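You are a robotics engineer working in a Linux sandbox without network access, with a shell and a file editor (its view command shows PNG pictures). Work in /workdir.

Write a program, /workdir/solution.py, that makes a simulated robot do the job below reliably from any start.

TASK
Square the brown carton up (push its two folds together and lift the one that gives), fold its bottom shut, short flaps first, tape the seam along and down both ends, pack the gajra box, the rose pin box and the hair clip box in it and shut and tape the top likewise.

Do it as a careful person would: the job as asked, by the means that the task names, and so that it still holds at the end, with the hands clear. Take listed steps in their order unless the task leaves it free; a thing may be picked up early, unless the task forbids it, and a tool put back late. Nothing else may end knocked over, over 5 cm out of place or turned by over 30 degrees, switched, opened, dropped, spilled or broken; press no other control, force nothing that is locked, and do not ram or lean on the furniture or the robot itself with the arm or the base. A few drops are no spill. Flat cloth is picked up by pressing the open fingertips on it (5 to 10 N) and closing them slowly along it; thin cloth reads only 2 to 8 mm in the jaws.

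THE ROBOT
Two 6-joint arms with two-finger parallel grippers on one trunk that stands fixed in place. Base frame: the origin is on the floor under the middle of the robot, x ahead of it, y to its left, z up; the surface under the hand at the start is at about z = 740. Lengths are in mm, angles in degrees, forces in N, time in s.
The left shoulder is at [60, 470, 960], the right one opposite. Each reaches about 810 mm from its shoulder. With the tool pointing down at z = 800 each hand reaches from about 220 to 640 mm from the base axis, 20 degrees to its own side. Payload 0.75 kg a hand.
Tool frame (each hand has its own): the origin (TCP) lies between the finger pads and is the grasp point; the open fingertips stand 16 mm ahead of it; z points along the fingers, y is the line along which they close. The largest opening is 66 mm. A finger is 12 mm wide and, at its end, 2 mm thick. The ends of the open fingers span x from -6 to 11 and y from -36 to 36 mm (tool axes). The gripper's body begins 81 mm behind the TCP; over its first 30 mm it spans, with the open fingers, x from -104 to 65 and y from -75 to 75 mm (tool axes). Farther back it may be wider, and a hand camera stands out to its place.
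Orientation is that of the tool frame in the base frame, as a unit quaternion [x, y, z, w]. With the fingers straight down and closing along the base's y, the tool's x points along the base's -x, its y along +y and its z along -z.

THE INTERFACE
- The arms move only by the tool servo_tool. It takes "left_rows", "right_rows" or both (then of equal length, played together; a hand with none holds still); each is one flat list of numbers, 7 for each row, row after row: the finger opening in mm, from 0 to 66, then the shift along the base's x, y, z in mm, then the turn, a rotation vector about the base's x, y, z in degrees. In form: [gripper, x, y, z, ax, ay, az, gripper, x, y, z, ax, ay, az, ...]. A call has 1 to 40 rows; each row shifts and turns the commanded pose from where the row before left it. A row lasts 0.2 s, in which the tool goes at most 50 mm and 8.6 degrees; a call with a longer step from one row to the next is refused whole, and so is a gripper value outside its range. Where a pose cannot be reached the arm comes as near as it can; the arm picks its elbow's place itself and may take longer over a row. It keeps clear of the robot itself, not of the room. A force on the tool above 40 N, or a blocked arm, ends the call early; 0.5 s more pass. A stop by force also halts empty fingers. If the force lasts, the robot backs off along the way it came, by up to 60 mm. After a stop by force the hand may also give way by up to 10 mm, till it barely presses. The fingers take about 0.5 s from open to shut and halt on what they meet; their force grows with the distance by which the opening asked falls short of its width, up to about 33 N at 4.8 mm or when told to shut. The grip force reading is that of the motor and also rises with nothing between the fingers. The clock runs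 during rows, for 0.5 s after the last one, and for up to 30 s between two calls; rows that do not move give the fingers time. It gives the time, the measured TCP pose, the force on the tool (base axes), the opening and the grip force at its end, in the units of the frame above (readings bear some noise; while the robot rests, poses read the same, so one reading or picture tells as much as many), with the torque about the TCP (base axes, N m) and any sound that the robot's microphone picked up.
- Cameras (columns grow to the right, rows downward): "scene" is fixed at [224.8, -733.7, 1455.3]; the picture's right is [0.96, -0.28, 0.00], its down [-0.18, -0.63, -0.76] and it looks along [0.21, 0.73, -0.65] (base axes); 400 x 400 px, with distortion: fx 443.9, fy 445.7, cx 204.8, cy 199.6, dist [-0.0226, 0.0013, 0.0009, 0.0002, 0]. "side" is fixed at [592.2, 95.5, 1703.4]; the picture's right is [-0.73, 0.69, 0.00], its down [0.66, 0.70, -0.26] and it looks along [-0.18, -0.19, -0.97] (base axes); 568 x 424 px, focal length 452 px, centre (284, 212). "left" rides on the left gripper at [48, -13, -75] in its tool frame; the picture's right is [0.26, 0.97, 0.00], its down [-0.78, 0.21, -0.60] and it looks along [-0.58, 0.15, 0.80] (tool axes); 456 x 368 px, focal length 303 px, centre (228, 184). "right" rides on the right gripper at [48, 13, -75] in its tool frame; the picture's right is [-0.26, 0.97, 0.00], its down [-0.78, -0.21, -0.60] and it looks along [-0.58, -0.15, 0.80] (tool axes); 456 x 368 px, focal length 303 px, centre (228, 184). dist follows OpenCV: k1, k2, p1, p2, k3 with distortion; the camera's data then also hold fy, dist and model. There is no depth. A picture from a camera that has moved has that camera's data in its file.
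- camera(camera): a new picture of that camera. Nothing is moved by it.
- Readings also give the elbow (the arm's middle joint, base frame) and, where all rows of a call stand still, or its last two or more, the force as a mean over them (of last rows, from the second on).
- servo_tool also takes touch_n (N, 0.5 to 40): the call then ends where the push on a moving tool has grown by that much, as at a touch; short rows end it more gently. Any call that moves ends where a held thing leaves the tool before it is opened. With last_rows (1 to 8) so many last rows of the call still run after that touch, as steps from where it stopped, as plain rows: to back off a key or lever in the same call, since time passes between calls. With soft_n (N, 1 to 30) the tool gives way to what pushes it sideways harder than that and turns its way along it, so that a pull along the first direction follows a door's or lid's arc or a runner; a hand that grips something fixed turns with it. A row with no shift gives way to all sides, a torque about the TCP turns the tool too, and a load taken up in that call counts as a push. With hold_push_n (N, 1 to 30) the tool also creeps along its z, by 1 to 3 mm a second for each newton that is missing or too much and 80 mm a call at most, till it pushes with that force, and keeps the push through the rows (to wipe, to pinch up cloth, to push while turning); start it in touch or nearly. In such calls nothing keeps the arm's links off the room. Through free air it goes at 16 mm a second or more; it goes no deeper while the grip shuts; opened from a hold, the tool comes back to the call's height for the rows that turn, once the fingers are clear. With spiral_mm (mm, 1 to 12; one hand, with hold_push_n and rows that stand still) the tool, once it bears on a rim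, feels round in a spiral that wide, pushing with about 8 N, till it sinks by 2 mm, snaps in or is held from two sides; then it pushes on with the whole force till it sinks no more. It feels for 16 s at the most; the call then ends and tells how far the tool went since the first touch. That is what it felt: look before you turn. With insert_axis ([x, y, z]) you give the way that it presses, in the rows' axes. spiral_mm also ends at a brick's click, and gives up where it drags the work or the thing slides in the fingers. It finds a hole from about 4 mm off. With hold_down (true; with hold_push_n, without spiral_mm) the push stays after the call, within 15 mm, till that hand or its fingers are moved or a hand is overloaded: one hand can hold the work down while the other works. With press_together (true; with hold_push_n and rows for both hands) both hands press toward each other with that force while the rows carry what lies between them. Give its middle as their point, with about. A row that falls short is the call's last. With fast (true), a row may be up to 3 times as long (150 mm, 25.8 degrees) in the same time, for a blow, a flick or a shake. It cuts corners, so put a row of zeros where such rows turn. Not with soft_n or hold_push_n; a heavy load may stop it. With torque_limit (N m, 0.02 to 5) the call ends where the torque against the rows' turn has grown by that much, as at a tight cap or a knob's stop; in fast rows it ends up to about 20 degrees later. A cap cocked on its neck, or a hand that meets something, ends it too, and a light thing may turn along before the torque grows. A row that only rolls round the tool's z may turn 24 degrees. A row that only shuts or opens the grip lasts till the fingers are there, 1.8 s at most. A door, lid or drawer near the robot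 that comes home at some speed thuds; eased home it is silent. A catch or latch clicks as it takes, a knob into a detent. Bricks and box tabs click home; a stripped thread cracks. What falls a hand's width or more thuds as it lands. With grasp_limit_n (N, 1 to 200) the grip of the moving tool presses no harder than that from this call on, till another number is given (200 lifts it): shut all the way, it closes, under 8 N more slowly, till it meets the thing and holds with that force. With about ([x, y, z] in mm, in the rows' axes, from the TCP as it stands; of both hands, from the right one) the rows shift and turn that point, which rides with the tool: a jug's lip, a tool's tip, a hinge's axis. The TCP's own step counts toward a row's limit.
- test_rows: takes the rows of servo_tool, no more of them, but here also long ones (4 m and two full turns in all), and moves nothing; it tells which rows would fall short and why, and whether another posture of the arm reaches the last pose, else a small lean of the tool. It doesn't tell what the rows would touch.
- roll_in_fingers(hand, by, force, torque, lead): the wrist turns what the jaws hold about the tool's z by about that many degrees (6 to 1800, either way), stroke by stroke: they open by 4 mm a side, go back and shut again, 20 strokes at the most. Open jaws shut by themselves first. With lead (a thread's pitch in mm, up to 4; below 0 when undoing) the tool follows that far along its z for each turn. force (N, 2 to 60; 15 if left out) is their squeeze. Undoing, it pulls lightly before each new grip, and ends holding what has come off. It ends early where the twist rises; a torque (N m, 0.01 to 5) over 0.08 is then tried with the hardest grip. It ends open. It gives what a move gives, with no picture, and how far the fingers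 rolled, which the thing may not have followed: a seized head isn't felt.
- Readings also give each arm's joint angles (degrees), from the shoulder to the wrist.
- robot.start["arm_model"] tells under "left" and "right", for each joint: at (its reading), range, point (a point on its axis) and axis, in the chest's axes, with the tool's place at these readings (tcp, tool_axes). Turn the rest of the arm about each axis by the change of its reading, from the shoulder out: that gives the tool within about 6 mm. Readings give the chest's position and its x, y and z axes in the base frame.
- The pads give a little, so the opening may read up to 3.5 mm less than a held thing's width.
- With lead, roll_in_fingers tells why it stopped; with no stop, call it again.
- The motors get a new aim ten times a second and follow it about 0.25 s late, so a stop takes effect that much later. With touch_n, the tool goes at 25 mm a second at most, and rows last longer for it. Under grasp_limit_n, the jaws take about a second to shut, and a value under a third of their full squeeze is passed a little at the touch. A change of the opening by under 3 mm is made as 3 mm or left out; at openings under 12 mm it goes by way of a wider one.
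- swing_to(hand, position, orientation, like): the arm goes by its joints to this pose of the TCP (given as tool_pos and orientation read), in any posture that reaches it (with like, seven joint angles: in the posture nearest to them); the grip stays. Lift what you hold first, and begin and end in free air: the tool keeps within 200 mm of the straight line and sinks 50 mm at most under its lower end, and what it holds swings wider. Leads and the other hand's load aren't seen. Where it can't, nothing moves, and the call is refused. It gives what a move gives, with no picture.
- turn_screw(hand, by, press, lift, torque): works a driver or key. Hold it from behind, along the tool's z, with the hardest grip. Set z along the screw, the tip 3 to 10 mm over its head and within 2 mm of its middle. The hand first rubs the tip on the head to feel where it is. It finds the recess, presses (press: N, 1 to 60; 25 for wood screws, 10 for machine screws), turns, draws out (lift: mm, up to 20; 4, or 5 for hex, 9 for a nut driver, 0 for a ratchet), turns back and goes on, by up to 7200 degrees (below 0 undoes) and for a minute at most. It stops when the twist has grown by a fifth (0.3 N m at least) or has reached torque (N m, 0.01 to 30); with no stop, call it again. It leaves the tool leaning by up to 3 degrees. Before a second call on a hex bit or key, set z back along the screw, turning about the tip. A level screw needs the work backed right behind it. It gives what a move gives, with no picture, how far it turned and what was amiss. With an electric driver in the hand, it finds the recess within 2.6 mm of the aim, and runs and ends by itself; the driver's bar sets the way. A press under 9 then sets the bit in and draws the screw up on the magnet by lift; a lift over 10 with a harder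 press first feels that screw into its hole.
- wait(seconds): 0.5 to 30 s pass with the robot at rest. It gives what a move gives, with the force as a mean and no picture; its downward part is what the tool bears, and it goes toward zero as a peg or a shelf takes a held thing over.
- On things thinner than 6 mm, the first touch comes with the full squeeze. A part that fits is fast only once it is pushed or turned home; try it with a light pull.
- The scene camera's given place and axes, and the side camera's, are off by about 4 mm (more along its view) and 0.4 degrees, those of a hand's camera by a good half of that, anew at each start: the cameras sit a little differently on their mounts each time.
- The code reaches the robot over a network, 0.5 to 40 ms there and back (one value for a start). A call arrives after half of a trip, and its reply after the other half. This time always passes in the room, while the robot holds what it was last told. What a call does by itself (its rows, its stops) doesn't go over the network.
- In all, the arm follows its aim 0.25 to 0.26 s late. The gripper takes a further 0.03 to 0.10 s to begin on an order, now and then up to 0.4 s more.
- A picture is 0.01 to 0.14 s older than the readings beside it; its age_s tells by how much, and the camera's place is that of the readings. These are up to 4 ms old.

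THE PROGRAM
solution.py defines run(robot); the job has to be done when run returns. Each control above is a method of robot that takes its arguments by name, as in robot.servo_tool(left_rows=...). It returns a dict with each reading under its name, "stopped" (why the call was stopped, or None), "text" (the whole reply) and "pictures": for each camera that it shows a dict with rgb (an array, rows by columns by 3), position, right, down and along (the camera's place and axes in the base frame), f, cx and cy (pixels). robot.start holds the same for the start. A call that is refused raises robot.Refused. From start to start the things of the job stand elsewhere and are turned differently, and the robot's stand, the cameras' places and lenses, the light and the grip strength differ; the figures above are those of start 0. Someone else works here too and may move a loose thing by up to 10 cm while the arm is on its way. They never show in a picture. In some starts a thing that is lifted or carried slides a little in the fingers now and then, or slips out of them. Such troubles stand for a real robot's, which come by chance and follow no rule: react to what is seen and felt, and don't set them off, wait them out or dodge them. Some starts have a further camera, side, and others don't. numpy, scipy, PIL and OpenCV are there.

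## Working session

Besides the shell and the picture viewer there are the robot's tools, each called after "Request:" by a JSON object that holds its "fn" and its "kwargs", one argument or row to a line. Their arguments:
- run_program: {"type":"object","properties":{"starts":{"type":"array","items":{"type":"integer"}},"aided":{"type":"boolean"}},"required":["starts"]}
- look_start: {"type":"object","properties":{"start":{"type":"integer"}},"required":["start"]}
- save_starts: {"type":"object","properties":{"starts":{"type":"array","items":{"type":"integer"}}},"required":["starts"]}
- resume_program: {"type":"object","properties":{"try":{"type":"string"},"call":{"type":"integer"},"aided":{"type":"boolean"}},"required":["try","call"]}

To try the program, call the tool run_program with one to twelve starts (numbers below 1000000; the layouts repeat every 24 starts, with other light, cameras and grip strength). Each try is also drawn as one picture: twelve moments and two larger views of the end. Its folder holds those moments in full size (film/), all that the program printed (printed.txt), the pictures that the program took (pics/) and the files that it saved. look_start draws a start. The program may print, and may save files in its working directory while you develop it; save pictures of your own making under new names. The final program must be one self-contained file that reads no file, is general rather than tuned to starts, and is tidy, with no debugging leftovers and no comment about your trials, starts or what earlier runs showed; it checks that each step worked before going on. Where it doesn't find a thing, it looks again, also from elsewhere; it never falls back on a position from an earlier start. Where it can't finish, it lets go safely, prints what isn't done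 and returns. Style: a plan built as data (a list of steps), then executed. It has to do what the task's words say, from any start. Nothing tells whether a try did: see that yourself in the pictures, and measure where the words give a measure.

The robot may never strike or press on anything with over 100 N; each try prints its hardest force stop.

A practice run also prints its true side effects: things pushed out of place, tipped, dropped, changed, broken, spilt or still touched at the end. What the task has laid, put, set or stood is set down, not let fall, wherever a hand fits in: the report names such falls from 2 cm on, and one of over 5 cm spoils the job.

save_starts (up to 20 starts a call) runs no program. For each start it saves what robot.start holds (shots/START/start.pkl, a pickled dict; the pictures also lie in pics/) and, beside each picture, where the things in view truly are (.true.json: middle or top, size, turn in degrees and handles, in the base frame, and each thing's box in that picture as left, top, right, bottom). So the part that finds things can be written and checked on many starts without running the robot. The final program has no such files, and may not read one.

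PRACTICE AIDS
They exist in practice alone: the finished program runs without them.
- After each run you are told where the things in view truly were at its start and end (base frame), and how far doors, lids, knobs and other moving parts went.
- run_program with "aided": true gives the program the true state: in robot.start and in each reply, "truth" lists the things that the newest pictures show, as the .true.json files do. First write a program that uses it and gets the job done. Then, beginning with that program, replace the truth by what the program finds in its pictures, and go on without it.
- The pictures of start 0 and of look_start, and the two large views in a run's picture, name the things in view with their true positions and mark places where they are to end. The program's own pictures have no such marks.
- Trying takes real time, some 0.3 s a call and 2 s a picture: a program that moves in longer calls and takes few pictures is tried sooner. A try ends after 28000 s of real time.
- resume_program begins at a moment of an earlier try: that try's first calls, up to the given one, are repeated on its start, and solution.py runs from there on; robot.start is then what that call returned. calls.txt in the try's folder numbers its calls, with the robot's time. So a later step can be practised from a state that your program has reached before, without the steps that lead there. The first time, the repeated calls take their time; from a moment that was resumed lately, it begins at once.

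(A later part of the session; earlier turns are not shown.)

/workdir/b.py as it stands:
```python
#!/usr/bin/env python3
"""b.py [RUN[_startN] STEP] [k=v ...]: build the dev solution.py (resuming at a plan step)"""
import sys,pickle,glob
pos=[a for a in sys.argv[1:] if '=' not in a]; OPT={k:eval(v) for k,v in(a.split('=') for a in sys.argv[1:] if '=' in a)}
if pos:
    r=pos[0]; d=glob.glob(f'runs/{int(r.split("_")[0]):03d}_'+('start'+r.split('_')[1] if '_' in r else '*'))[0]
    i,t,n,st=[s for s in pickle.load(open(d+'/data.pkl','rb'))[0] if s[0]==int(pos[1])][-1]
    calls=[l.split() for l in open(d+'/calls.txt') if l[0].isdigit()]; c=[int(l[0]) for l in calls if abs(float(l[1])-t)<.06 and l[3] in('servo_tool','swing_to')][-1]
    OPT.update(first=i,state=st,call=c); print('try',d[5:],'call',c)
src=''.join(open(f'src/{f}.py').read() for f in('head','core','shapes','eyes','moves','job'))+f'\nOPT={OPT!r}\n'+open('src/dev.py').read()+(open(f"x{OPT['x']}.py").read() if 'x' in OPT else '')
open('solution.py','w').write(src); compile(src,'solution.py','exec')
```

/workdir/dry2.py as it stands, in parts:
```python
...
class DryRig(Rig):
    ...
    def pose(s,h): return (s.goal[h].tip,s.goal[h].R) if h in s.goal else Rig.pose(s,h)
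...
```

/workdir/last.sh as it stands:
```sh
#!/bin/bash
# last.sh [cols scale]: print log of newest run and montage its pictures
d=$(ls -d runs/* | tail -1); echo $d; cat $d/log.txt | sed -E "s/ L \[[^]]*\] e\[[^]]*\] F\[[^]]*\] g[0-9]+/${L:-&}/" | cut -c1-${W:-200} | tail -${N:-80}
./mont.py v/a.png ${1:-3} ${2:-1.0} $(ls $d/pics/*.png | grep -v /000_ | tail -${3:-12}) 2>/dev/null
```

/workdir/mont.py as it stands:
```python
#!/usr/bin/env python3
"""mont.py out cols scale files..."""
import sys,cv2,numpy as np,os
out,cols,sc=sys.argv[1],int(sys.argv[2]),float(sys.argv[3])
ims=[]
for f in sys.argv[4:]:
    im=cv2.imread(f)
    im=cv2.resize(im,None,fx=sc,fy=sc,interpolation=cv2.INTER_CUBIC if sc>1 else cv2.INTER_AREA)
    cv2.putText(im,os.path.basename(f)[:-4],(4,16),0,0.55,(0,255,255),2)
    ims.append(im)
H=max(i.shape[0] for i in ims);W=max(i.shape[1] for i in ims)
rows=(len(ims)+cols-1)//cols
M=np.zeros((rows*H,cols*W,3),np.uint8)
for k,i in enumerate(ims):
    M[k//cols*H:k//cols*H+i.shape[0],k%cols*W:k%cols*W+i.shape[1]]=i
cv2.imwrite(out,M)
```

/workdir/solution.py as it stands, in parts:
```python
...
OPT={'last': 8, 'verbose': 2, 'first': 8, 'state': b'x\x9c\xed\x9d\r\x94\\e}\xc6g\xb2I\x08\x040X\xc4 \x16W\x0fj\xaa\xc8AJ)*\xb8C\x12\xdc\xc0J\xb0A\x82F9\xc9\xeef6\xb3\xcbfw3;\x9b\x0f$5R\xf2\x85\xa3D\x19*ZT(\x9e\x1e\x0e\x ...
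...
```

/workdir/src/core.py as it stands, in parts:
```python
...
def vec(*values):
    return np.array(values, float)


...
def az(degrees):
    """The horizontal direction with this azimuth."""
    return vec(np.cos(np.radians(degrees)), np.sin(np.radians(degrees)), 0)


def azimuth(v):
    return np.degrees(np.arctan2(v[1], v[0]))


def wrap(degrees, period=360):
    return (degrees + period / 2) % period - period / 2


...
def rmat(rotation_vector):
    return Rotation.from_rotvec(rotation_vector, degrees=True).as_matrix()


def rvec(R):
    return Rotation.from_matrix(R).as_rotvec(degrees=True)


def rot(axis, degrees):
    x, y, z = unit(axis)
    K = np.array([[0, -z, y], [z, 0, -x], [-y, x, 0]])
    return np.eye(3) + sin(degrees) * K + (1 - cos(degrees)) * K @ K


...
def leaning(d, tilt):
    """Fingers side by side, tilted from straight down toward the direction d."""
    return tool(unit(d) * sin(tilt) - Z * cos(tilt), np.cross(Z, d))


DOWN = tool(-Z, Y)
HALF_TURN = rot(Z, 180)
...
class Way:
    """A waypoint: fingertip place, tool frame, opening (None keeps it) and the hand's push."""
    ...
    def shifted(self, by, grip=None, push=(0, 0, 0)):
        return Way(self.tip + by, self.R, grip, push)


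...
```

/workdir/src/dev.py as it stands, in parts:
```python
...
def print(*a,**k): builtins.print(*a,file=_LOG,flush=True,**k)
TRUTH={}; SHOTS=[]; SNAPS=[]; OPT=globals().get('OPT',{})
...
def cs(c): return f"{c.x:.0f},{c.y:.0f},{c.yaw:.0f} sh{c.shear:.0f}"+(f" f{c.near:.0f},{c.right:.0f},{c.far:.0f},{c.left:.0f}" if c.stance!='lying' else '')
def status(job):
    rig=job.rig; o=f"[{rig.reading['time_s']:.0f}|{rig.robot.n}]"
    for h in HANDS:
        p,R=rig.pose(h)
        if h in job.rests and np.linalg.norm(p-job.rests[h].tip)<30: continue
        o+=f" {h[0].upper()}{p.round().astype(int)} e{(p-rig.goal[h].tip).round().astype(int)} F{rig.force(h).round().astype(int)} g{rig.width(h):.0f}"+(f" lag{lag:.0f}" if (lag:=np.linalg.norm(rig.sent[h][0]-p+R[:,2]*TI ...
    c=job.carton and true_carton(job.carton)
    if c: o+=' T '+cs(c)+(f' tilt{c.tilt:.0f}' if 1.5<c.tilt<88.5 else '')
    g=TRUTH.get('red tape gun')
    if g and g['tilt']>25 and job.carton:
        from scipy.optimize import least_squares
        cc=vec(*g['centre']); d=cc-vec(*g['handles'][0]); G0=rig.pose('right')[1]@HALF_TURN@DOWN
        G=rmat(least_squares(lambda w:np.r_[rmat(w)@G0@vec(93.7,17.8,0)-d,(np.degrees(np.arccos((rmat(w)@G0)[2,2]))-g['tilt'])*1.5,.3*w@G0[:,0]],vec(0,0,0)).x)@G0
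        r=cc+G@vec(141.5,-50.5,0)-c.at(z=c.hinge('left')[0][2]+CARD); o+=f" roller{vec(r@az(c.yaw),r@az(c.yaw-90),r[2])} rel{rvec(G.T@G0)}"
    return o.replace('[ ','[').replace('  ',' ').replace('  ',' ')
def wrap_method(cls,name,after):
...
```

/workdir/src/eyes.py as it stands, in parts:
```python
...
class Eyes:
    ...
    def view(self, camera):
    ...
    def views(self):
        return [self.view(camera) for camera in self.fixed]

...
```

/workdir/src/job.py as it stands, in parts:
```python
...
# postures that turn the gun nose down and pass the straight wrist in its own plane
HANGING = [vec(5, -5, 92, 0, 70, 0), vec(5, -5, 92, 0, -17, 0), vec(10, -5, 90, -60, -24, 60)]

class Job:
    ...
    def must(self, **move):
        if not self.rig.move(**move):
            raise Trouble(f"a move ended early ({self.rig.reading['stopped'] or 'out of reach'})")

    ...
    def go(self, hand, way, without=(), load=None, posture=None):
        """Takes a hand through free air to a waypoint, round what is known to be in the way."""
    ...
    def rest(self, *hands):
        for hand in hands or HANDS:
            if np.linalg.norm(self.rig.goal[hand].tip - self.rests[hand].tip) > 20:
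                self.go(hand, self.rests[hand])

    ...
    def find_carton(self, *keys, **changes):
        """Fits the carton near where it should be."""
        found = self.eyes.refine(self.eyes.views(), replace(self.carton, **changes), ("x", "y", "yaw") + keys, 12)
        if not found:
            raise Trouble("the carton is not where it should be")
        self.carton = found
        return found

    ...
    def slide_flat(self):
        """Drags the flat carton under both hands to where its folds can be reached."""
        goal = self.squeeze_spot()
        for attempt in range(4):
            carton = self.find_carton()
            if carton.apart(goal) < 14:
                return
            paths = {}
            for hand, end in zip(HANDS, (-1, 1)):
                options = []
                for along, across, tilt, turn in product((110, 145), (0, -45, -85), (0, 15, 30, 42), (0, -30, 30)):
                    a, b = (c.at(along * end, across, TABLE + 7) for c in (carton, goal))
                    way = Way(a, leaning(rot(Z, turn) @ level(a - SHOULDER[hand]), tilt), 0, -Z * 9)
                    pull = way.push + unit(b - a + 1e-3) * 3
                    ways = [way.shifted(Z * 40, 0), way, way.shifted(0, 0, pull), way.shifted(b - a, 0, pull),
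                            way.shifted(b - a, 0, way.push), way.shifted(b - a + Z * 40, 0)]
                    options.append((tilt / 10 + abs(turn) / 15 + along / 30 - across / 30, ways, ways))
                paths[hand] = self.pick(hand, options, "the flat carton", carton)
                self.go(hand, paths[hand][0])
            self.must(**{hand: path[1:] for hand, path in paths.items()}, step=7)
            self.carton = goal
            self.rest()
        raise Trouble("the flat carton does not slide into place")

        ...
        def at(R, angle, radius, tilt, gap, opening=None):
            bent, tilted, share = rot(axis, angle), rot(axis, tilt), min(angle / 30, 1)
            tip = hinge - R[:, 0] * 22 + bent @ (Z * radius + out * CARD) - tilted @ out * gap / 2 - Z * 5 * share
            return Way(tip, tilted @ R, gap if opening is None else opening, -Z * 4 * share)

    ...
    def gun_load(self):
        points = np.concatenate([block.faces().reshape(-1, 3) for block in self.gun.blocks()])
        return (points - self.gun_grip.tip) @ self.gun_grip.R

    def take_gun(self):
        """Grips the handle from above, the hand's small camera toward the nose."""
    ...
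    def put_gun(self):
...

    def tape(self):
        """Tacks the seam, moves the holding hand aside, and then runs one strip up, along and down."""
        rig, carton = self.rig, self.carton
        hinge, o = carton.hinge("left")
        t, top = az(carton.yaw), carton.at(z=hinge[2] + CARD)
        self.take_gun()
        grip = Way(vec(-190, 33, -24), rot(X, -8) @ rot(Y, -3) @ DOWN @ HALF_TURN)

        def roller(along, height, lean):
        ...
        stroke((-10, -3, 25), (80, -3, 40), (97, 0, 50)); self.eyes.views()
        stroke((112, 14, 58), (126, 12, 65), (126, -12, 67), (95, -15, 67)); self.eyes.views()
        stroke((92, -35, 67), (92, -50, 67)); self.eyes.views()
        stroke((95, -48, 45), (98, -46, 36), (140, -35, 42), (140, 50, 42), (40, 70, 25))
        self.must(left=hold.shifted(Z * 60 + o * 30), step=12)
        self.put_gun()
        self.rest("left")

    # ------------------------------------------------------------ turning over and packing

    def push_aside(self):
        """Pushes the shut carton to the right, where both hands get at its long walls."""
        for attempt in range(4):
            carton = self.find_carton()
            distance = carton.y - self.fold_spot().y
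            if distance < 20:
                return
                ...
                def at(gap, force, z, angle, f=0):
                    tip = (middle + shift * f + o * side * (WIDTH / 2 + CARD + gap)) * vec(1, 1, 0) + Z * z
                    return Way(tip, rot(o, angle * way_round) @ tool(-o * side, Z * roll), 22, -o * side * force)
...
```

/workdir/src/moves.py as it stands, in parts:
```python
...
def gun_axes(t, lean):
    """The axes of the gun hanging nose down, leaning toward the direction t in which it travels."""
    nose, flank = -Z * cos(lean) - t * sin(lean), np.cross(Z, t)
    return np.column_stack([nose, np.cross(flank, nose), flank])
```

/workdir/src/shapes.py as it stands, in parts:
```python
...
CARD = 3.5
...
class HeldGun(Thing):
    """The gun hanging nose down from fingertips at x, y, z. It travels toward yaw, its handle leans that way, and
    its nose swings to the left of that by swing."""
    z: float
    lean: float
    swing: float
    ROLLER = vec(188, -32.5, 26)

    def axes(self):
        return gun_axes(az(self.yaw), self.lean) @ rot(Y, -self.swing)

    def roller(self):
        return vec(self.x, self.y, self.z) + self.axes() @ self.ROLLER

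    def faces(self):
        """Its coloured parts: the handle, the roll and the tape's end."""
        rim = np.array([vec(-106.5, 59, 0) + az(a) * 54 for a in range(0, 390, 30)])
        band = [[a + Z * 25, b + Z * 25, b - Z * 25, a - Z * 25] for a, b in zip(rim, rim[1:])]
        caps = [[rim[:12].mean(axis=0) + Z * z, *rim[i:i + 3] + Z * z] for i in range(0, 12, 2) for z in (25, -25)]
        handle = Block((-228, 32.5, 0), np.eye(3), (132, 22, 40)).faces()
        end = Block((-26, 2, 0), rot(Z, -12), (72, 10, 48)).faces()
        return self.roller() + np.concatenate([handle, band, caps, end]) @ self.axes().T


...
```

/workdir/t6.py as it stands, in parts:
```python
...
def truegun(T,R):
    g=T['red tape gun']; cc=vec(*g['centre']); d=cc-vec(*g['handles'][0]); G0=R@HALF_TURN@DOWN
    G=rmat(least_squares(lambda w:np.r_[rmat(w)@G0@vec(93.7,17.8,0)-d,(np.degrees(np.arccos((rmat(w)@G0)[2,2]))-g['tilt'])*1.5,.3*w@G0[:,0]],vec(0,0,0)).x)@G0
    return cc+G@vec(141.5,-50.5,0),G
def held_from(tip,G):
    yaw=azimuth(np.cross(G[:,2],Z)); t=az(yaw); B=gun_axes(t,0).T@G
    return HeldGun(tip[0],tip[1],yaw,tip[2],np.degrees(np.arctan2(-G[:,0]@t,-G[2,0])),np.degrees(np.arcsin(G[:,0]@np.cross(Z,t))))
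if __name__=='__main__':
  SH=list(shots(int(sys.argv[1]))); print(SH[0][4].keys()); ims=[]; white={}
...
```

View /workdir/v/a.png

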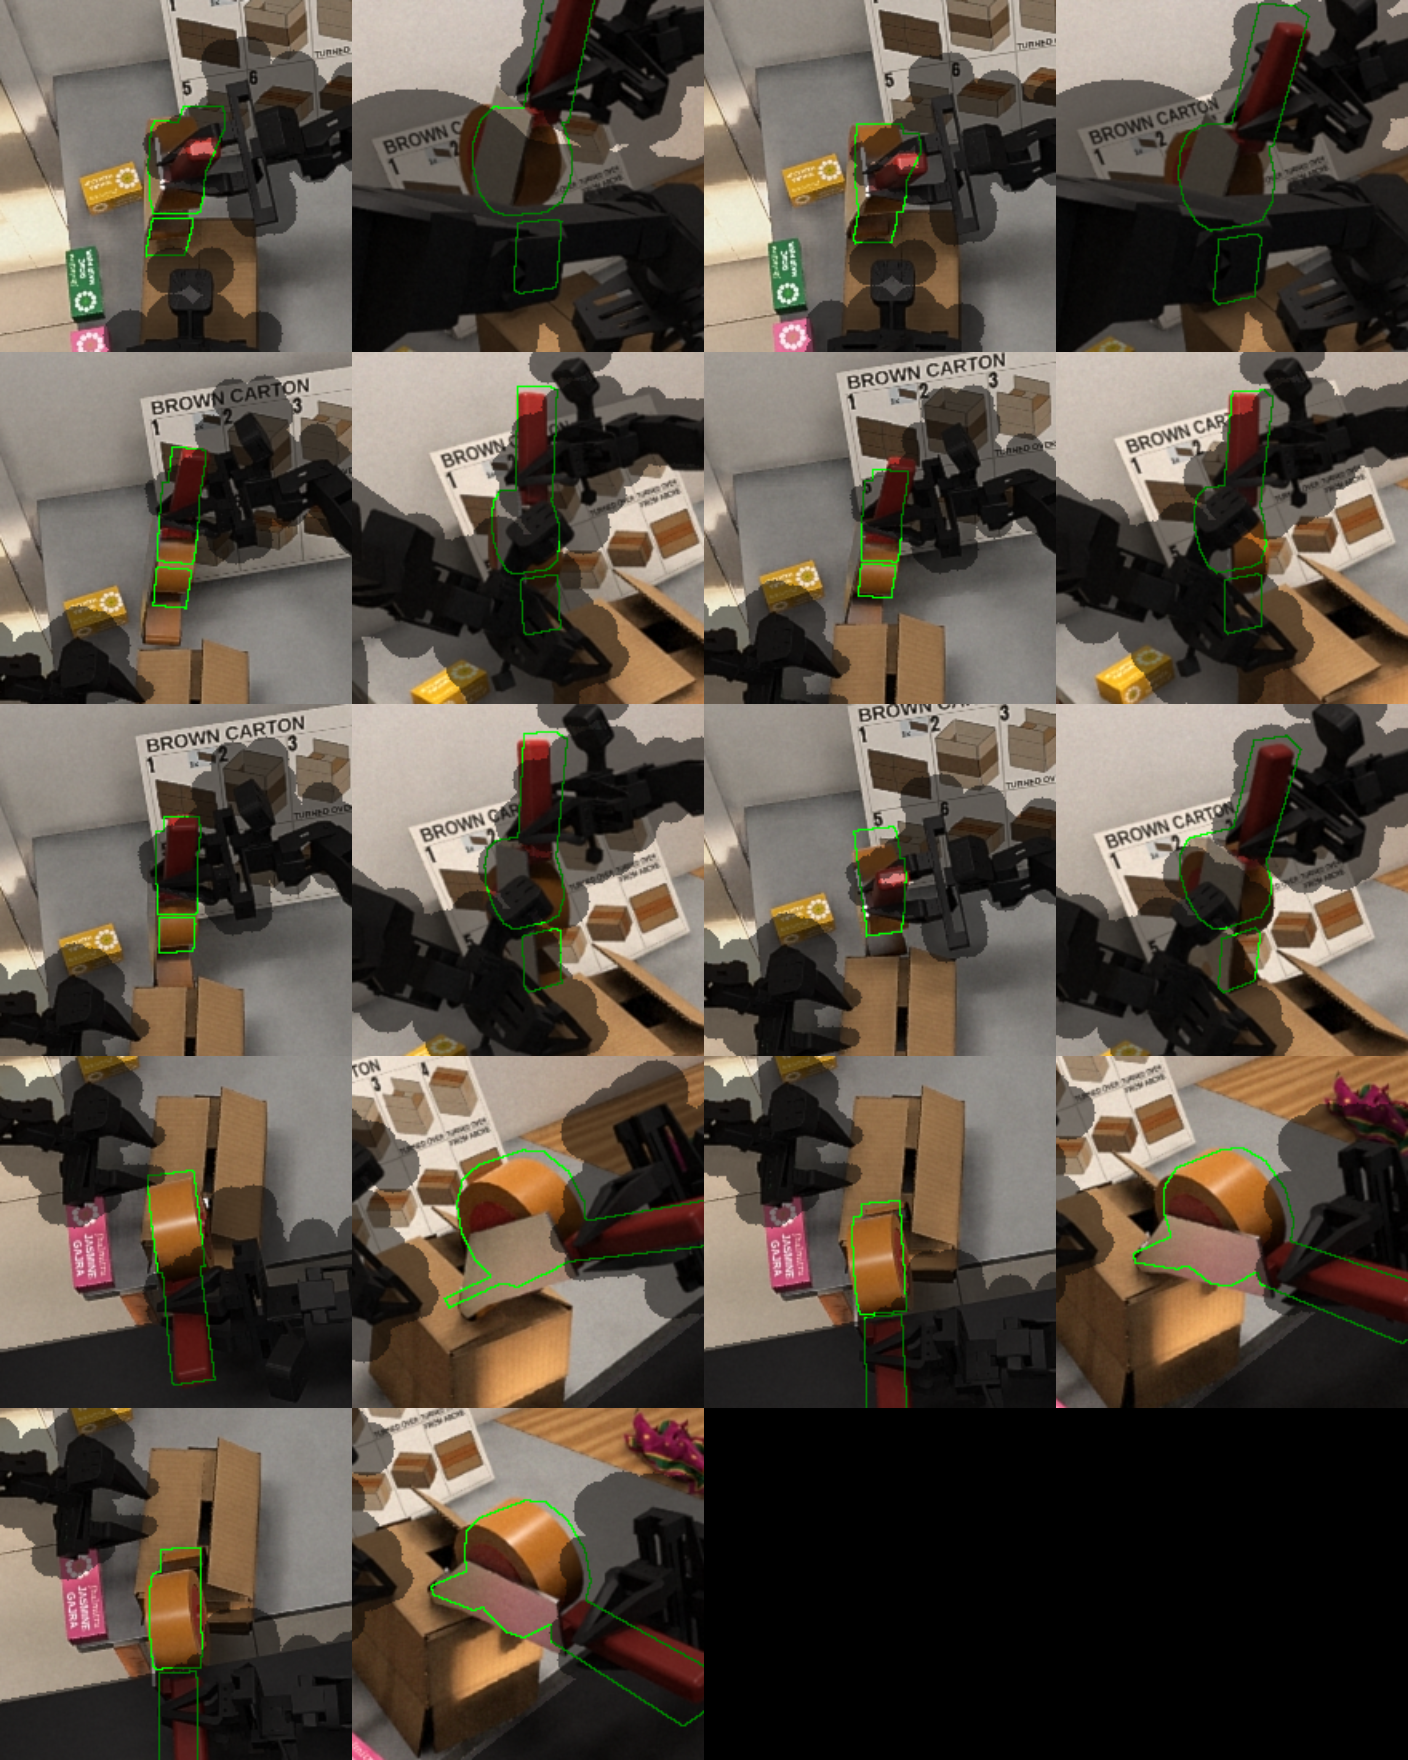

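```bash
cd /workdir; python3 - <<'E'
s=open('src/job.py').read()
a=s.index('    def tape(self):'); b=s.index('    # ------------------------------------------------------------ turning over')
s=s[:a]+'''    def see_gun(self, expected):
        self.eyes.views(); self.eyes.view("left")
        return expected

    def tape(self):
        """Tacks the seam, moves the holding hand aside, and then runs one strip up, along and down."""
        rig, carton = self.rig, self.carton
        hinge, o = carton.hinge("left")
        t, top = az(carton.yaw), carton.at(z=hinge[2] + CARD)
        self.take_gun()
        grip = Way(-HeldGun.ROLLER, rot(Y, -4) @ DOWN @ HALF_TURN)

        def roller(along, height, lean):
            G = gun_axes(t, lean)
            return Way(top + t * along + Z * height + G @ grip.tip, G @ grip.R, 0, Z * 3.3)

        def aim(*step):
            self.must(right=roller(*step), step=12, turn=4, rest=1, free=0.7)
            hand = rig.goal["right"]
            gun = self.see_gun(HeldGun(*hand.tip[:2], carton.yaw, hand.tip[2], step[2], 0))
            grip.tip, grip.R = gun.axes().T @ (hand.tip - gun.roller()), gun.axes().T @ hand.R

        def stroke(*steps):
            self.must(right=[roller(*step) for step in steps], step=5, turn=3, rest=1)
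            return rig.reading.get("heard", "").count("rip")

        self.go("right", roller(-70, 55, 15), [self.gun], self.gun_load(), posture=vec(35, 15, 80, -100, -45, 100))
        aim(-70, 55, 15)
        aim(-70, 35, 15)
        aim(-120, 35, -10)
        stroke((-70, 35, 15), (-70, -3, 15))
        stroke((-10, -3, 20), (-10, 50, 20), (-70, 55, 10))
        self.must(left=rig.goal["left"].shifted(Z * 50 + t * 20), step=12)
        hold = Way(top + o * 52, leaning(-o, 52), 50, -Z * 12)
        self.go("left", hold.shifted(Z * 40 + o * 15, 50))
        self.must(left=hold, step=6, rest=2)
        aim(-145, 45, -15)
        aim(-145, -46, -22)
        stroke((-110, -46, -22), (-82, -48, -22))
        stroke((-82, -25, -20), (-86, -5, -15))
        stroke((-96, 12, -10), (-102, 22, -5), (-92, 20, 5), (-88, -3, 12))
        stroke((-10, -3, 25), (80, -3, 40), (97, 0, 50))
        stroke((112, 14, 58), (126, 12, 65), (126, -12, 67), (95, -15, 67))
        stroke((92, -35, 67), (92, -50, 67))
        stroke((95, -48, 45), (98, -46, 36), (140, -35, 42), (140, 50, 42), (40, 70, 25))
        self.must(left=hold.shifted(Z * 60 + o * 30), step=12)
        self.put_gun()
        self.rest("left")

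'''+s[b:]
s=s.replace("vec(5, -5, 92, 0, -17, 0), vec(10, -5, 90, -60, -24, 60)]","vec(5, -5, 92, 0, -30, 0), vec(10, -5, 90, -60, -30, 60)]")
open('src/job.py','w').write(s)
s=open('src/dev.py').read()
s=s.replace('''def status(job):''','''def truegun(R):
    from scipy.optimize import least_squares
    g=TRUTH['red tape gun']; cc=vec(*g['centre']); d=cc-vec(*g['handles'][0]); G0=R@HALF_TURN@DOWN
    G=rmat(least_squares(lambda w:np.r_[rmat(w)@G0@vec(93.7,17.8,0)-d,(np.degrees(np.arccos((rmat(w)@G0)[2,2]))-g['tilt'])*1.5,.3*w@G0[:,0]],vec(0,0,0)).x)@G0
    return cc+G@vec(141.5,-50.5,0),G,G0
def status(job):''')
a=s.index("        from scipy.optimize import least_squares\n        cc="); b=s.index("    return o.replace")
s=s[:a]+'''        r,G,G0=truegun(rig.pose('right')[1]); r=r-c.at(z=c.hinge('left')[0][2]+CARD); t=az(c.yaw)
        o+=f" roller{vec(r@t,r@az(c.yaw-90),r[2])} lean{np.degrees(np.arctan2(-G[:,0]@t,-G[2,0])):.0f} sw{np.degrees(np.arcsin(G[:,0]@np.cross(t,Z))):.0f} tw{np.degrees(np.arcsin(G[:,2]@t)):.0f} rel{rvec(G.T@G0)}"
'''+s[b:]
s=s.replace('''JOB=[]
''','''JOB=[]
_sg=Job.see_gun
def _see(s,exp):
    f=_sg(s,exp)
    if 'red tape gun' not in TRUTH: return f
    r,G,_=truegun(s.rig.pose('right')[1]); yaw=azimuth(np.cross(G[:,2],Z)); t=az(yaw); p=r-G@HeldGun.ROLLER
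    T=HeldGun(p[0],p[1],yaw,p[2],np.degrees(np.arctan2(-G[:,0]@t,-G[2,0])),np.degrees(np.arcsin(G[:,0]@np.cross(t,Z))))
    A=np.array([t,np.cross(t,Z),Z]); print(f'  gun err {A@(f.roller()-r)} {f.lean-T.lean:.0f},{f.swing-T.swing:.0f},{wrap(f.yaw-T.yaw):.0f} exp err {A@(exp.roller()-r)} T lean {T.lean:.0f} sw {T.swing:.0f}')
    return T if OPT.get('truthgun') else f
Job.see_gun=_see
''')
open('src/dev.py','w').write(s)
E
python3 - <<'E'
for f in('head','core','shapes','eyes','moves'): exec(open(f'/workdir/src/{f}.py').read())
g=HeldGun(0,0,180,0,0,10); print(g.axes().round(2), g.roller())
E
```

```text
[[-0.    1.   -0.  ]
 [-0.17 -0.   -0.98]
 [-0.98  0.    0.17]] [ -32.5         -58.25085898 -180.62900495]
```

```bash
cd /workdir; sed -i 's/ROLLER = vec(188, -32.5, 26)/ROLLER = vec(192, -36, 28)/' src/shapes.py; ./b.py 73 8 last=8 verbose=2 truthgun=1
```

```text
try 073_start1 call 170
```

Request:
{"fn": "resume_program", "kwargs": {
  "try": "073_start1",
  "call": 170,
  "aided": true
}}

```text
start 1: the program ran to its end; ended at 437 s after 41 calls; force stops 0; side effects: carton back bottom is still touched; tape gun is still touched; picture: runs/075_start1/film.png
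truly, at the start (base frame, mm): brown carton middle [399.0, -132.0, 742.0], turned -96.0 degrees; gajra box middle [331.0, 94.0, 758.0], turned -87.0 degrees; brown carton inside top [360.0, -128.0, 813.0], turned -96.0 degrees; rose pin box middle [476.0, 47.0, 755.0], turned -46.0 degrees; hair clip box middle [611.0, 98.0, 757.0], turned 100.0 degrees; brown carton back wall middle [385.0, -271.0, 751.0], turned to 178.0 degrees (shut 90.0, open 0.0); brown carton back bottom flap middle [304.0, -263.0, 751.0], turned to 0.0 degrees (shut 90.0, open 0.0); brown carton right bottom flap middle [305.0, -293.0, 744.0], turned to -0.0 degrees (shut 90.0, open 0.0); brown carton front bottom flap middle [318.0, -124.0, 742.0], turned to 0.0 degrees (shut 90.0, open 0.0); brown carton left wall middle [402.0, -102.0, 748.0], turned to 2.0 degrees (shut 90.0, open 0.0); brown carton left bottom flap middle [325.0, -94.0, 748.0], turned to 0.0 degrees (shut 90.0, open 0.0); brown carton back top flap middle [466.0, -279.0, 751.0], turned to 0.0 degrees (shut 90.0, open 0.0); brown carton front top flap middle [480.0, -140.0, 742.0], turned to 0.0 degrees (shut 90.0, open 0.0); brown carton left top flap middle [479.0, -110.0, 748.0], turned to 0.0 degrees (shut 90.0, open 0.0); red tape gun middle [471.0, -481.0, 769.0], turned 2.0 degrees; carton leaflet middle [741.0, -231.0, 873.0], turned -89.0 degrees
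truly, at the end (base frame, mm): brown carton middle [335.0, -90.0, 856.0], turned -11.0 degrees; gajra box middle [321.0, 153.0, 758.0], turned -180.0 degrees; brown carton inside top [349.0, -19.0, 896.0], turned -11.0 degrees; rose pin box middle [461.0, 154.0, 755.0], turned 0.0 degrees; hair clip box middle [611.0, 98.0, 757.0], turned 100.0 degrees; brown carton back bottom flap middle [359.0, 20.0, 918.0], turned to 63.0 degrees (shut 90.0, open 0.0); brown carton back wall middle [365.0, 51.0, 856.0], turned to 91.0 degrees (shut 90.0, open 0.0); red tape gun middle [603.0, -1.0, 977.0], turned 102.0 degrees; brown carton left bottom flap middle [285.0, -7.0, 899.0], turned to 87.6 degrees (shut 90.0, open 0.0); brown carton right bottom flap middle [415.0, -32.0, 899.0], turned to 88.2 degrees (shut 90.0, open 0.0); brown carton front bottom flap middle [341.0, -62.0, 923.0], turned to 52.9 degrees (shut 90.0, open 0.0); brown carton left wall middle [250.0, 1.0, 856.0], turned to 89.0 degrees (shut 90.0, open 0.0); brown carton back top flap middle [366.0, 55.0, 775.0], turned to -8.3 degrees (shut 90.0, open 0.0); brown carton left top flap middle [250.0, 0.0, 779.0], turned to -0.4 degrees (shut 90.0, open 0.0); carton leaflet middle [741.0, -231.0, 873.0], turned -89.0 degrees
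truly, parts that move: brown carton back wall turns from 90 (shut) to 0 (open) degrees: 178 at the start, 90.7 to 178 on the way, 91 at the end; brown carton back bottom flap turns from 90 (shut) to 0 (open) degrees: 0 at the start, 0 to 90.3 on the way, 63 at the end; brown carton right bottom flap turns from 90 (shut) to 0 (open) degrees: -0 at the start, -0 to 90 on the way, 88.2 at the end; brown carton front bottom flap turns from 90 (shut) to 0 (open) degrees: 0 at the start, 0 to 90.3 on the way, 52.9 at the end; brown carton left wall turns from 90 (shut) to 0 (open) degrees: 2 at the start, 2 to 89.3 on the way, 89 at the end; brown carton left bottom flap turns from 90 (shut) to 0 (open) degrees: 0 at the start, 0 to 90 on the way, 87.6 at the end; brown carton back top flap turns from 90 (shut) to 0 (open) degrees: 0 at the start, -8.3 to 3 on the way, -8.3 at the end; brown carton front top flap turns from 90 (shut) to 0 (open) degrees: 0 at the start, -0.9 to 5 on the way, 5 at the end
```

```bash
cd /workdir; L=' ' W=230 ./last.sh; ./mont.py v/a.png 3 1.0 $(ls runs/075*/pics/*left.png) $(ls runs/075*/pics/*side.png | tail -1)
```

```text
runs/075_start1
== 8 tape the bottom [367|170] L[273 -3 908] e[-2 -3 3] F[1 -2 20] g65 T 364,-10,170 sh89 f90,90,90,90
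  gun red t 469,-477,2 err -2,4,0
   [375|175] L[273 -3 908] e[-2 -3 2] F[1 -2 19] g65 R[427 -496 742] e[0 1 -1] F[0 -1 1] g55 T 364,-10,170 sh89 f90,90,90,90
   [378|177] L[273 -3 908] e[-2 -3 2] F[1 -2 20] g65 R[424 -495 741] e[-3 2 -2] F[-1 0 2] g20 T 364,-10,170 sh89 f90,90,90,90
   [381|179] L[273 -3 908] e[-2 -3 2] F[2 -2 20] g65 R[428 -495 899] e[1 1 -4] F[0 0 -6] g19 T 364,-10,170 sh89 f90,90,90,90 roller[-321. -424. -87.] lean52 sw20 tw-32 rel[ 1. -35. -5.]
  gun err [  7. -16.   2.] -5,-5,1 exp err [  7. -16.   2.] T lean 20 sw 5
  gun err [ -7. -25.   9.] 0,-8,-2 exp err [ -7. -25.   9.] T lean 15 sw 8
  gun err [-14. -49.   7.] 0,-14,3 exp err [-14. -49.   7.] T lean -10 sw 14
   [410|196] L[273 -3 908] e[-2 -2 2] F[1 -2 20] g66 R[425 9 1105] e[-1 1 -2] F[0 1 -3] g19 T 364,-10,170 sh89 f90,90,90,90 roller[-55. 97. 10.] lean13 sw30 tw-10 rel[-1. -8. -4.]
   [420|199] L[273 -3 908] e[-3 -3 2] F[2 -2 21] g66 R[443 4 1163] e[0 -2 -2] F[-3 -2 -3] g19 lag26 T 364,-10,170 sh89 f90,90,90,90 roller[-58. 97. 68.] lean8 sw30 tw-8 rel[-0. -8. -5.]
   [422|201] L[255 1 954] e[0 -2 -1] F[1 -1 -2] g66 R[443 4 1163] e[0 -2 -2] F[-3 -2 -4] g19 lag26 T 352,-8,167 sh89 f88,53,88,53 roller[-65. 100. 67.] lean6 sw30 tw-10 rel[-1. -8. -5.]
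   [431|204] L[364 43 913] e[-1 1 8] F[-5 5 23] g50 lag28 R[444 4 1162] e[0 -2 -3] F[-4 -3 -4] g19 lag27 T 350,-19,168 sh89 f88,53,88,63 roller[-70. 98. 61.] lean8 sw26 tw-8 rel[-2. -4. -5.]
  gun err [-18. -80.   4.] 2,-23,5 exp err [-18. -80.   4.] T lean -17 sw 23
   SHORT right row 9 (row 9: joint 2 at its end (1 is at the shoulder); short by 13.0 mm and 2.0 degrees)
!! FAILED Trouble('a move ended early (out of reach)') ['run:1565', 'tape:1301', 'aim:1281', 'must:798']
[437|211] L[364 43 913] e[-1 1 8] F[-3 4 22] g50 R[617 -22 1042] e[0 0 0] F[-6 -2 -2] g19 T 350,-20,167 sh89 f88,53,88,63 roller[-151. 160. -10.] lean-24 sw41 tw6 rel[-2. -3. -5.]
real 90s
```

View /workdir/v/a.png

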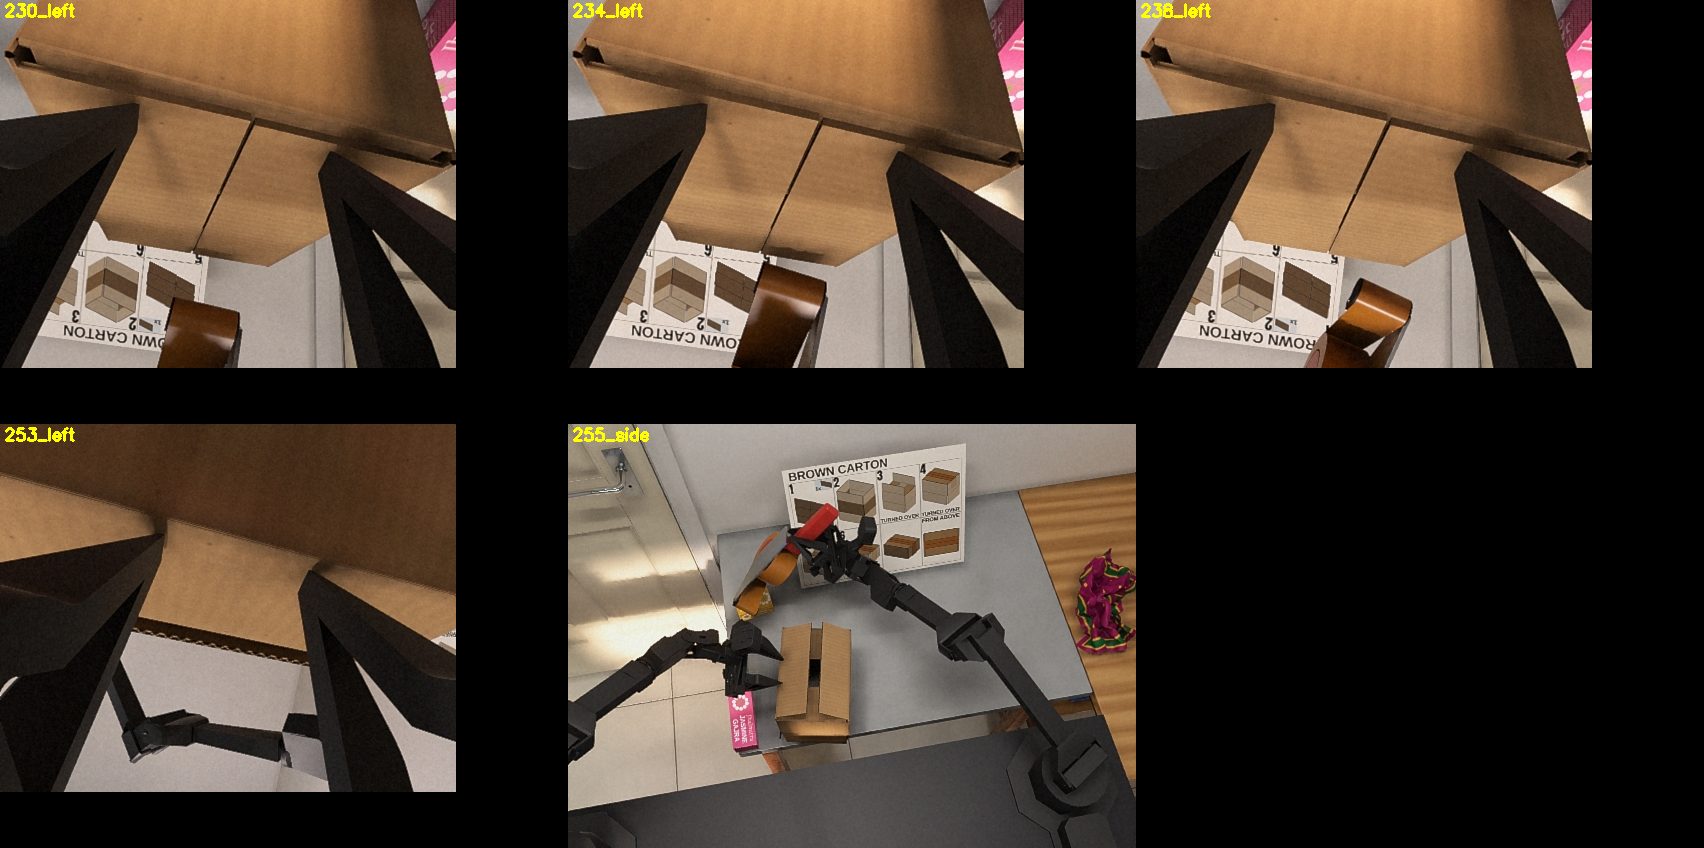

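```bash
cd /workdir; python3 - <<'E'
s=open('src/dev.py').read()
s=s.replace("np.degrees(np.arcsin(G[:,0]@np.cross(t,Z))))\n    A=","np.degrees(np.arcsin(G[:,0]@np.cross(Z,t))))\n    A=")
open('src/dev.py','w').write(s)
s=open('src/job.py').read()
s=s.replace('''        self.take_gun()
        grip =''','''        self.eyes.view("left")
        self.take_gun()
        grip =''')
s=s.replace('''        aim(-70, 55, 15)
        aim(-70, 35, 15)
        aim(-120, 35, -10)
        stroke((-70, 35, 15), (-70, -3, 15))
        stroke((-10, -3, 20), (-10, 50, 20), (-70, 55, 10))
        self.must(left=rig.goal["left"].shifted(Z * 50 + t * 20), step=12)
''','''        aim(-70, 45, 15)
        aim(-70, 32, 15)
        stroke((-70, -3, 15))
        stroke((-10, -3, 20), (-10, 40, 20))
        aim(-70, 32, 15)
        self.must(left=rig.goal["left"].shifted(Z * 50), step=12)
''')
s=s.replace('''        aim(-145, 45, -15)
        aim(-145, -46, -22)
''','''        carton = self.find_carton()
        t, top = az(carton.yaw), carton.at(z=top[2])
        self.must(right=[roller(-145, 45, -15), roller(-145, -46, -22)], step=10, turn=4, rest=1)
''')
open('src/job.py','w').write(s)
E
./b.py 73 8 last=8 verbose=2 truthgun=1
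```

```text
try 073_start1 call 170
```

Request:
{"fn": "resume_program", "kwargs": {
  "try": "073_start1",
  "call": 170,
  "aided": true
}}

```text
start 1: the program ran to its end; ended at 491 s after 60 calls; force stops 0; side effects: tape gun is still touched; picture: runs/076_start1/film.png
truly, at the start (base frame, mm): brown carton middle [399.0, -132.0, 742.0], turned -96.0 degrees; gajra box middle [331.0, 94.0, 758.0], turned -87.0 degrees; brown carton inside top [360.0, -128.0, 813.0], turned -96.0 degrees; rose pin box middle [476.0, 47.0, 755.0], turned -46.0 degrees; hair clip box middle [611.0, 98.0, 757.0], turned 100.0 degrees; brown carton back wall middle [385.0, -271.0, 751.0], turned to 178.0 degrees (shut 90.0, open 0.0); brown carton back bottom flap middle [304.0, -263.0, 751.0], turned to 0.0 degrees (shut 90.0, open 0.0); brown carton right bottom flap middle [305.0, -293.0, 744.0], turned to -0.0 degrees (shut 90.0, open 0.0); brown carton front bottom flap middle [318.0, -124.0, 742.0], turned to 0.0 degrees (shut 90.0, open 0.0); brown carton left wall middle [402.0, -102.0, 748.0], turned to 2.0 degrees (shut 90.0, open 0.0); brown carton left bottom flap middle [325.0, -94.0, 748.0], turned to 0.0 degrees (shut 90.0, open 0.0); brown carton back top flap middle [466.0, -279.0, 751.0], turned to 0.0 degrees (shut 90.0, open 0.0); brown carton front top flap middle [480.0, -140.0, 742.0], turned to 0.0 degrees (shut 90.0, open 0.0); brown carton left top flap middle [479.0, -110.0, 748.0], turned to 0.0 degrees (shut 90.0, open 0.0); red tape gun middle [471.0, -481.0, 769.0], turned 2.0 degrees; carton leaflet middle [741.0, -231.0, 873.0], turned -89.0 degrees
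truly, at the end (base frame, mm): brown carton middle [344.0, -79.0, 856.0], turned -11.0 degrees; gajra box middle [321.0, 153.0, 758.0], turned -180.0 degrees; brown carton inside top [358.0, -8.0, 896.0], turned -11.0 degrees; rose pin box middle [461.0, 154.0, 755.0], turned 0.0 degrees; hair clip box middle [611.0, 98.0, 757.0], turned 100.0 degrees; red tape gun middle [562.0, -445.0, 1238.0], turned -140.0 degrees; brown carton back bottom flap middle [367.0, 27.0, 902.0], turned to 90.3 degrees (shut 90.0, open 0.0); brown carton back wall middle [374.0, 62.0, 856.0], turned to 90.7 degrees (shut 90.0, open 0.0); brown carton left bottom flap middle [294.0, 4.0, 898.0], turned to 90.0 degrees (shut 90.0, open 0.0); brown carton right bottom flap middle [424.0, -21.0, 898.0], turned to 90.0 degrees (shut 90.0, open 0.0); brown carton front bottom flap middle [351.0, -44.0, 902.0], turned to 90.2 degrees (shut 90.0, open 0.0); brown carton left wall middle [259.0, 12.0, 856.0], turned to 89.3 degrees (shut 90.0, open 0.0); brown carton right wall middle [459.0, -28.0, 856.0], turned to 89.3 degrees (shut 90.0, open 0.0); brown carton back top flap middle [374.0, 62.0, 775.0], turned to 0.4 degrees (shut 90.0, open 0.0); brown carton left top flap middle [259.0, 12.0, 779.0], turned to -0.4 degrees (shut 90.0, open 0.0); brown carton front top flap middle [344.0, -79.0, 775.0], turned to -0.2 degrees (shut 90.0, open 0.0)
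truly, parts that move: brown carton back wall turns from 90 (shut) to 0 (open) degrees: 178 at the start, 90.7 to 178 on the way, 90.7 at the end; brown carton back bottom flap turns from 90 (shut) to 0 (open) degrees: 0 at the start, 0 to 90.3 on the way, 90.3 at the end; brown carton right bottom flap turns from 90 (shut) to 0 (open) degrees: -0 at the start, -0 to 90 on the way, 90 at the end; brown carton front bottom flap turns from 90 (shut) to 0 (open) degrees: 0 at the start, 0 to 90.4 on the way, 90.2 at the end; brown carton left wall turns from 90 (shut) to 0 (open) degrees: 2 at the start, 2 to 89.3 on the way, 89.3 at the end; brown carton left bottom flap turns from 90 (shut) to 0 (open) degrees: 0 at the start, 0 to 90 on the way, 90 at the end; brown carton back top flap turns from 90 (shut) to 0 (open) degrees: 0 at the start, 0 to 3.5 on the way, 0.4 at the end; brown carton front top flap turns from 90 (shut) to 0 (open) degrees: 0 at the start, -1.4 to 0 on the way, -0.2 at the end
```

```bash
cd /workdir; L=' ' W=230 ./last.sh; ./mont.py v/a.png 3 1.0 $(ls runs/076*/pics/*left.png) $(ls runs/076*/pics/*side.png | tail -8)
```

```text
runs/076_start1
== 8 tape the bottom [367|170] L[273 -3 908] e[-2 -3 3] F[1 -2 20] g65 T 364,-10,170 sh89 f90,90,90,90
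  gun red t 469,-477,2 err -2,4,0
   [375|176] L[273 -3 908] e[-2 -3 2] F[1 -2 19] g65 R[427 -497 742] e[0 -1 -1] F[1 0 1] g55 T 364,-10,170 sh89 f90,90,90,90
   [377|178] L[273 -3 908] e[-2 -3 2] F[1 -3 20] g65 R[426 -497 741] e[-1 0 -2] F[0 -1 3] g21 T 364,-10,170 sh89 f90,90,90,90
   [381|180] L[273 -3 908] e[-2 -3 2] F[0 -3 20] g65 R[428 -497 899] e[1 0 -4] F[0 0 -6] g20 T 364,-10,170 sh89 f90,90,90,90
  gun err [ 13.  57. -10.] -8,-14,9 exp err [ 13.  57. -10.] T lean 23 sw 14
  gun err [-3.  9.  9.] 0,-2,-7 exp err [-3.  9.  9.] T lean 15 sw 2
   HEARD rip
   [402|193] L[274 -2 908] e[-1 -2 2] F[2 -2 18] g66 R[426 10 1121] e[4 -2 14] F[2 0 8] g19 T 364,-8,169 sh89 f90,90,90,90 roller[-69. 7. 11.] lean16 sw2 tw-3 rel[-3. 14. -6.]
   HEARD rip, rip
   [407|195] L[274 -2 908] e[-2 -2 2] F[1 -3 20] g66 R[348 25 1141] e[3 2 -8] F[1 0 -6] g19 lag40 T 364,-9,169 sh89 f90,90,90,90 roller[-3. 1. 34.] lean20 sw1 tw-3 rel[-3. 13. -6.]
  gun err [-6.  2. 12.] 0,-0,-1 exp err [-6.  2. 12.] T lean 15 sw 0
   [411|201] L[275 -1 953] e[0 0 -2] F[0 0 -3] g66 R[424 12 1140] e[2 0 -2] F[-3 -3 -5] g19 T 360,-7,168 sh89 f90,90,90,90 roller[-68. 2. 30.] lean15 sw1 tw-5 rel[-3. 14. -6.]
   [420|204] L[364 42 912] e[-1 0 7] F[-2 1 20] g50 lag26 R[424 12 1140] e[2 0 -2] F[-3 -2 -4] g19 T 360,-7,168 sh89 f90,90,90,90 roller[-68. 2. 30.] lean15 sw1 tw-5 rel[-3. 14. -6.]
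  carton 355,-6,170 sh88 f90,90,90,90 err -4,1,2 T 360,-7,168 sh89 f90,90,90,90
   HEARD snap
   [427|208] L[364 42 912] e[-1 0 7] F[-2 2 20] g50 lag26 R[619 -23 1033] e[0 -2 4] F[-5 -1 -2] g19 lag28 T 360,-7,168 sh89 f90,90,90,90 roller[-142. -2. -49.] lean-21 sw-3 tw-5 rel[-1. 16. -5.]
   [430|210] L[364 42 912] e[-1 0 7] F[-2 2 20] g50 lag26 R[575 -30 1023] e[18 -19 -5] F[10 1 -5] g20 lag48 T 359,-8,167 sh89 f90,90,90,90 roller[-115. -4. -68.] lean-16 sw0 tw-1 rel[-1. 14. -10.]
   HEARD rip
   [434|212] L[364 42 912] e[-1 0 7] F[-2 1 21] g50 lag26 R[551 -17 1076] e[12 -9 -7] F[8 3 -5] g20 lag44 T 359,-8,167 sh89 f90,90,90,90 roller[-115. 2. -25.] lean-9 sw0 tw-3 rel[-0. 13. -11.]
   HEARD rip
   [440|214] L[364 42 911] e[-1 0 6] F[-1 1 21] g50 lag26 R[449 6 1124] e[0 -2 14] F[3 2 2] g19 T 359,-8,167 sh89 f90,90,90,90 roller[-93. 13. 11.] lean15 sw3 tw-3 rel[-3. 13. -7.]
   HEARD rip, rip, rip, rip, rip, rip, rip
   HEARD rip
   [454|217] L[364 42 912] e[-1 0 7] F[-2 0 21] g50 lag26 R[141 59 1071] e[1 -2 1] F[0 1 -4] g19 T 359,-8,168 sh89 f90,90,90,90 roller[101. 4. 12.] lean51 sw5 tw-4 rel[-4. 11. -7.]
   [461|219] L[364 42 911] e[-1 0 6] F[-1 1 21] g50 lag26 R[ 89 68 1009] e[-11 1 -2] F[-4 1 -2] g19 T 359,-8,168 sh89 f90,90,90,90 roller[117. 6. -9.] lean66 sw6 tw-5 rel[-5. 11. -5.]
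   HEARD snap, rip
   [464|221] L[364 42 911] e[-1 0 6] F[-1 1 20] g50 lag26 R[90 66 975] e[-14 -1 0] F[-4 2 -2] g19 T 359,-8,168 sh89 f90,90,90,90 roller[116. 5. -43.] lean66 sw6 tw-5 rel[-6. 11. -5.]
   HEARD snap
   [483|225] L[364 42 912] e[-1 0 7] F[-2 1 21] g50 lag27 R[279 36 1175] e[2 -1 -3] F[-2 -2 -4] g19 T 359,-8,167 sh89 f90,90,90,90 roller[50. 4. 68.] lean23 sw3 tw-4 rel[-3. 12. -4.]
   [485|227] L[370 71 963] e[0 -1 -2] F[0 0 -2] g50 R[279 36 1175] e[2 -1 -3] F[-2 -2 -4] g19 T 359,-8,167 sh89 f90,90,90,90 roller[50. 4. 68.] lean23 sw3 tw-4 rel[-3. 12. -4.]
   SHORT right row 26 (row 26: the arm can't take that pose from this posture; short by 12.0 mm and 3.0 degrees)
!! FAILED Trouble('a move ended early (out of reach)') ['run:1567', 'tape:1312', 'put_gun:1258', 'glide:803', 'must:798']
[491|230] L[369 71 963] e[0 -1 -2] F[0 0 -2] g50 R[607 -423 1287] e[0 0 0] F[-1 0 -4] g19 T 359,-8,167 sh89 f90,90,90,90 roller[-264. -353. 188.] lean-6 sw-8 tw73 rel[-2. 11. -5.]
real 182s
```

```bash
cd /workdir; ls runs/076*/pics/*.png | tail -4; ls runs/076*/film; ./mont.py v/a.png 3 1.3 $(ls runs/076*/pics/*left.png) $(ls runs/076*/pics/*.png | tail -2)
```

```text
runs/076_start1/pics/271_side.png
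runs/076_start1/pics/273_side.png
runs/076_start1/pics/275_side.png
runs/076_start1/pics/276_scene.png
00_362s.png
01_367s.png
02_389s.png
03_397s.png
04_399s.png
05_410s.png
06_410s.png
07_420s.png
08_449s.png
09_481s.png
10_491s.png
11_491s.png
```

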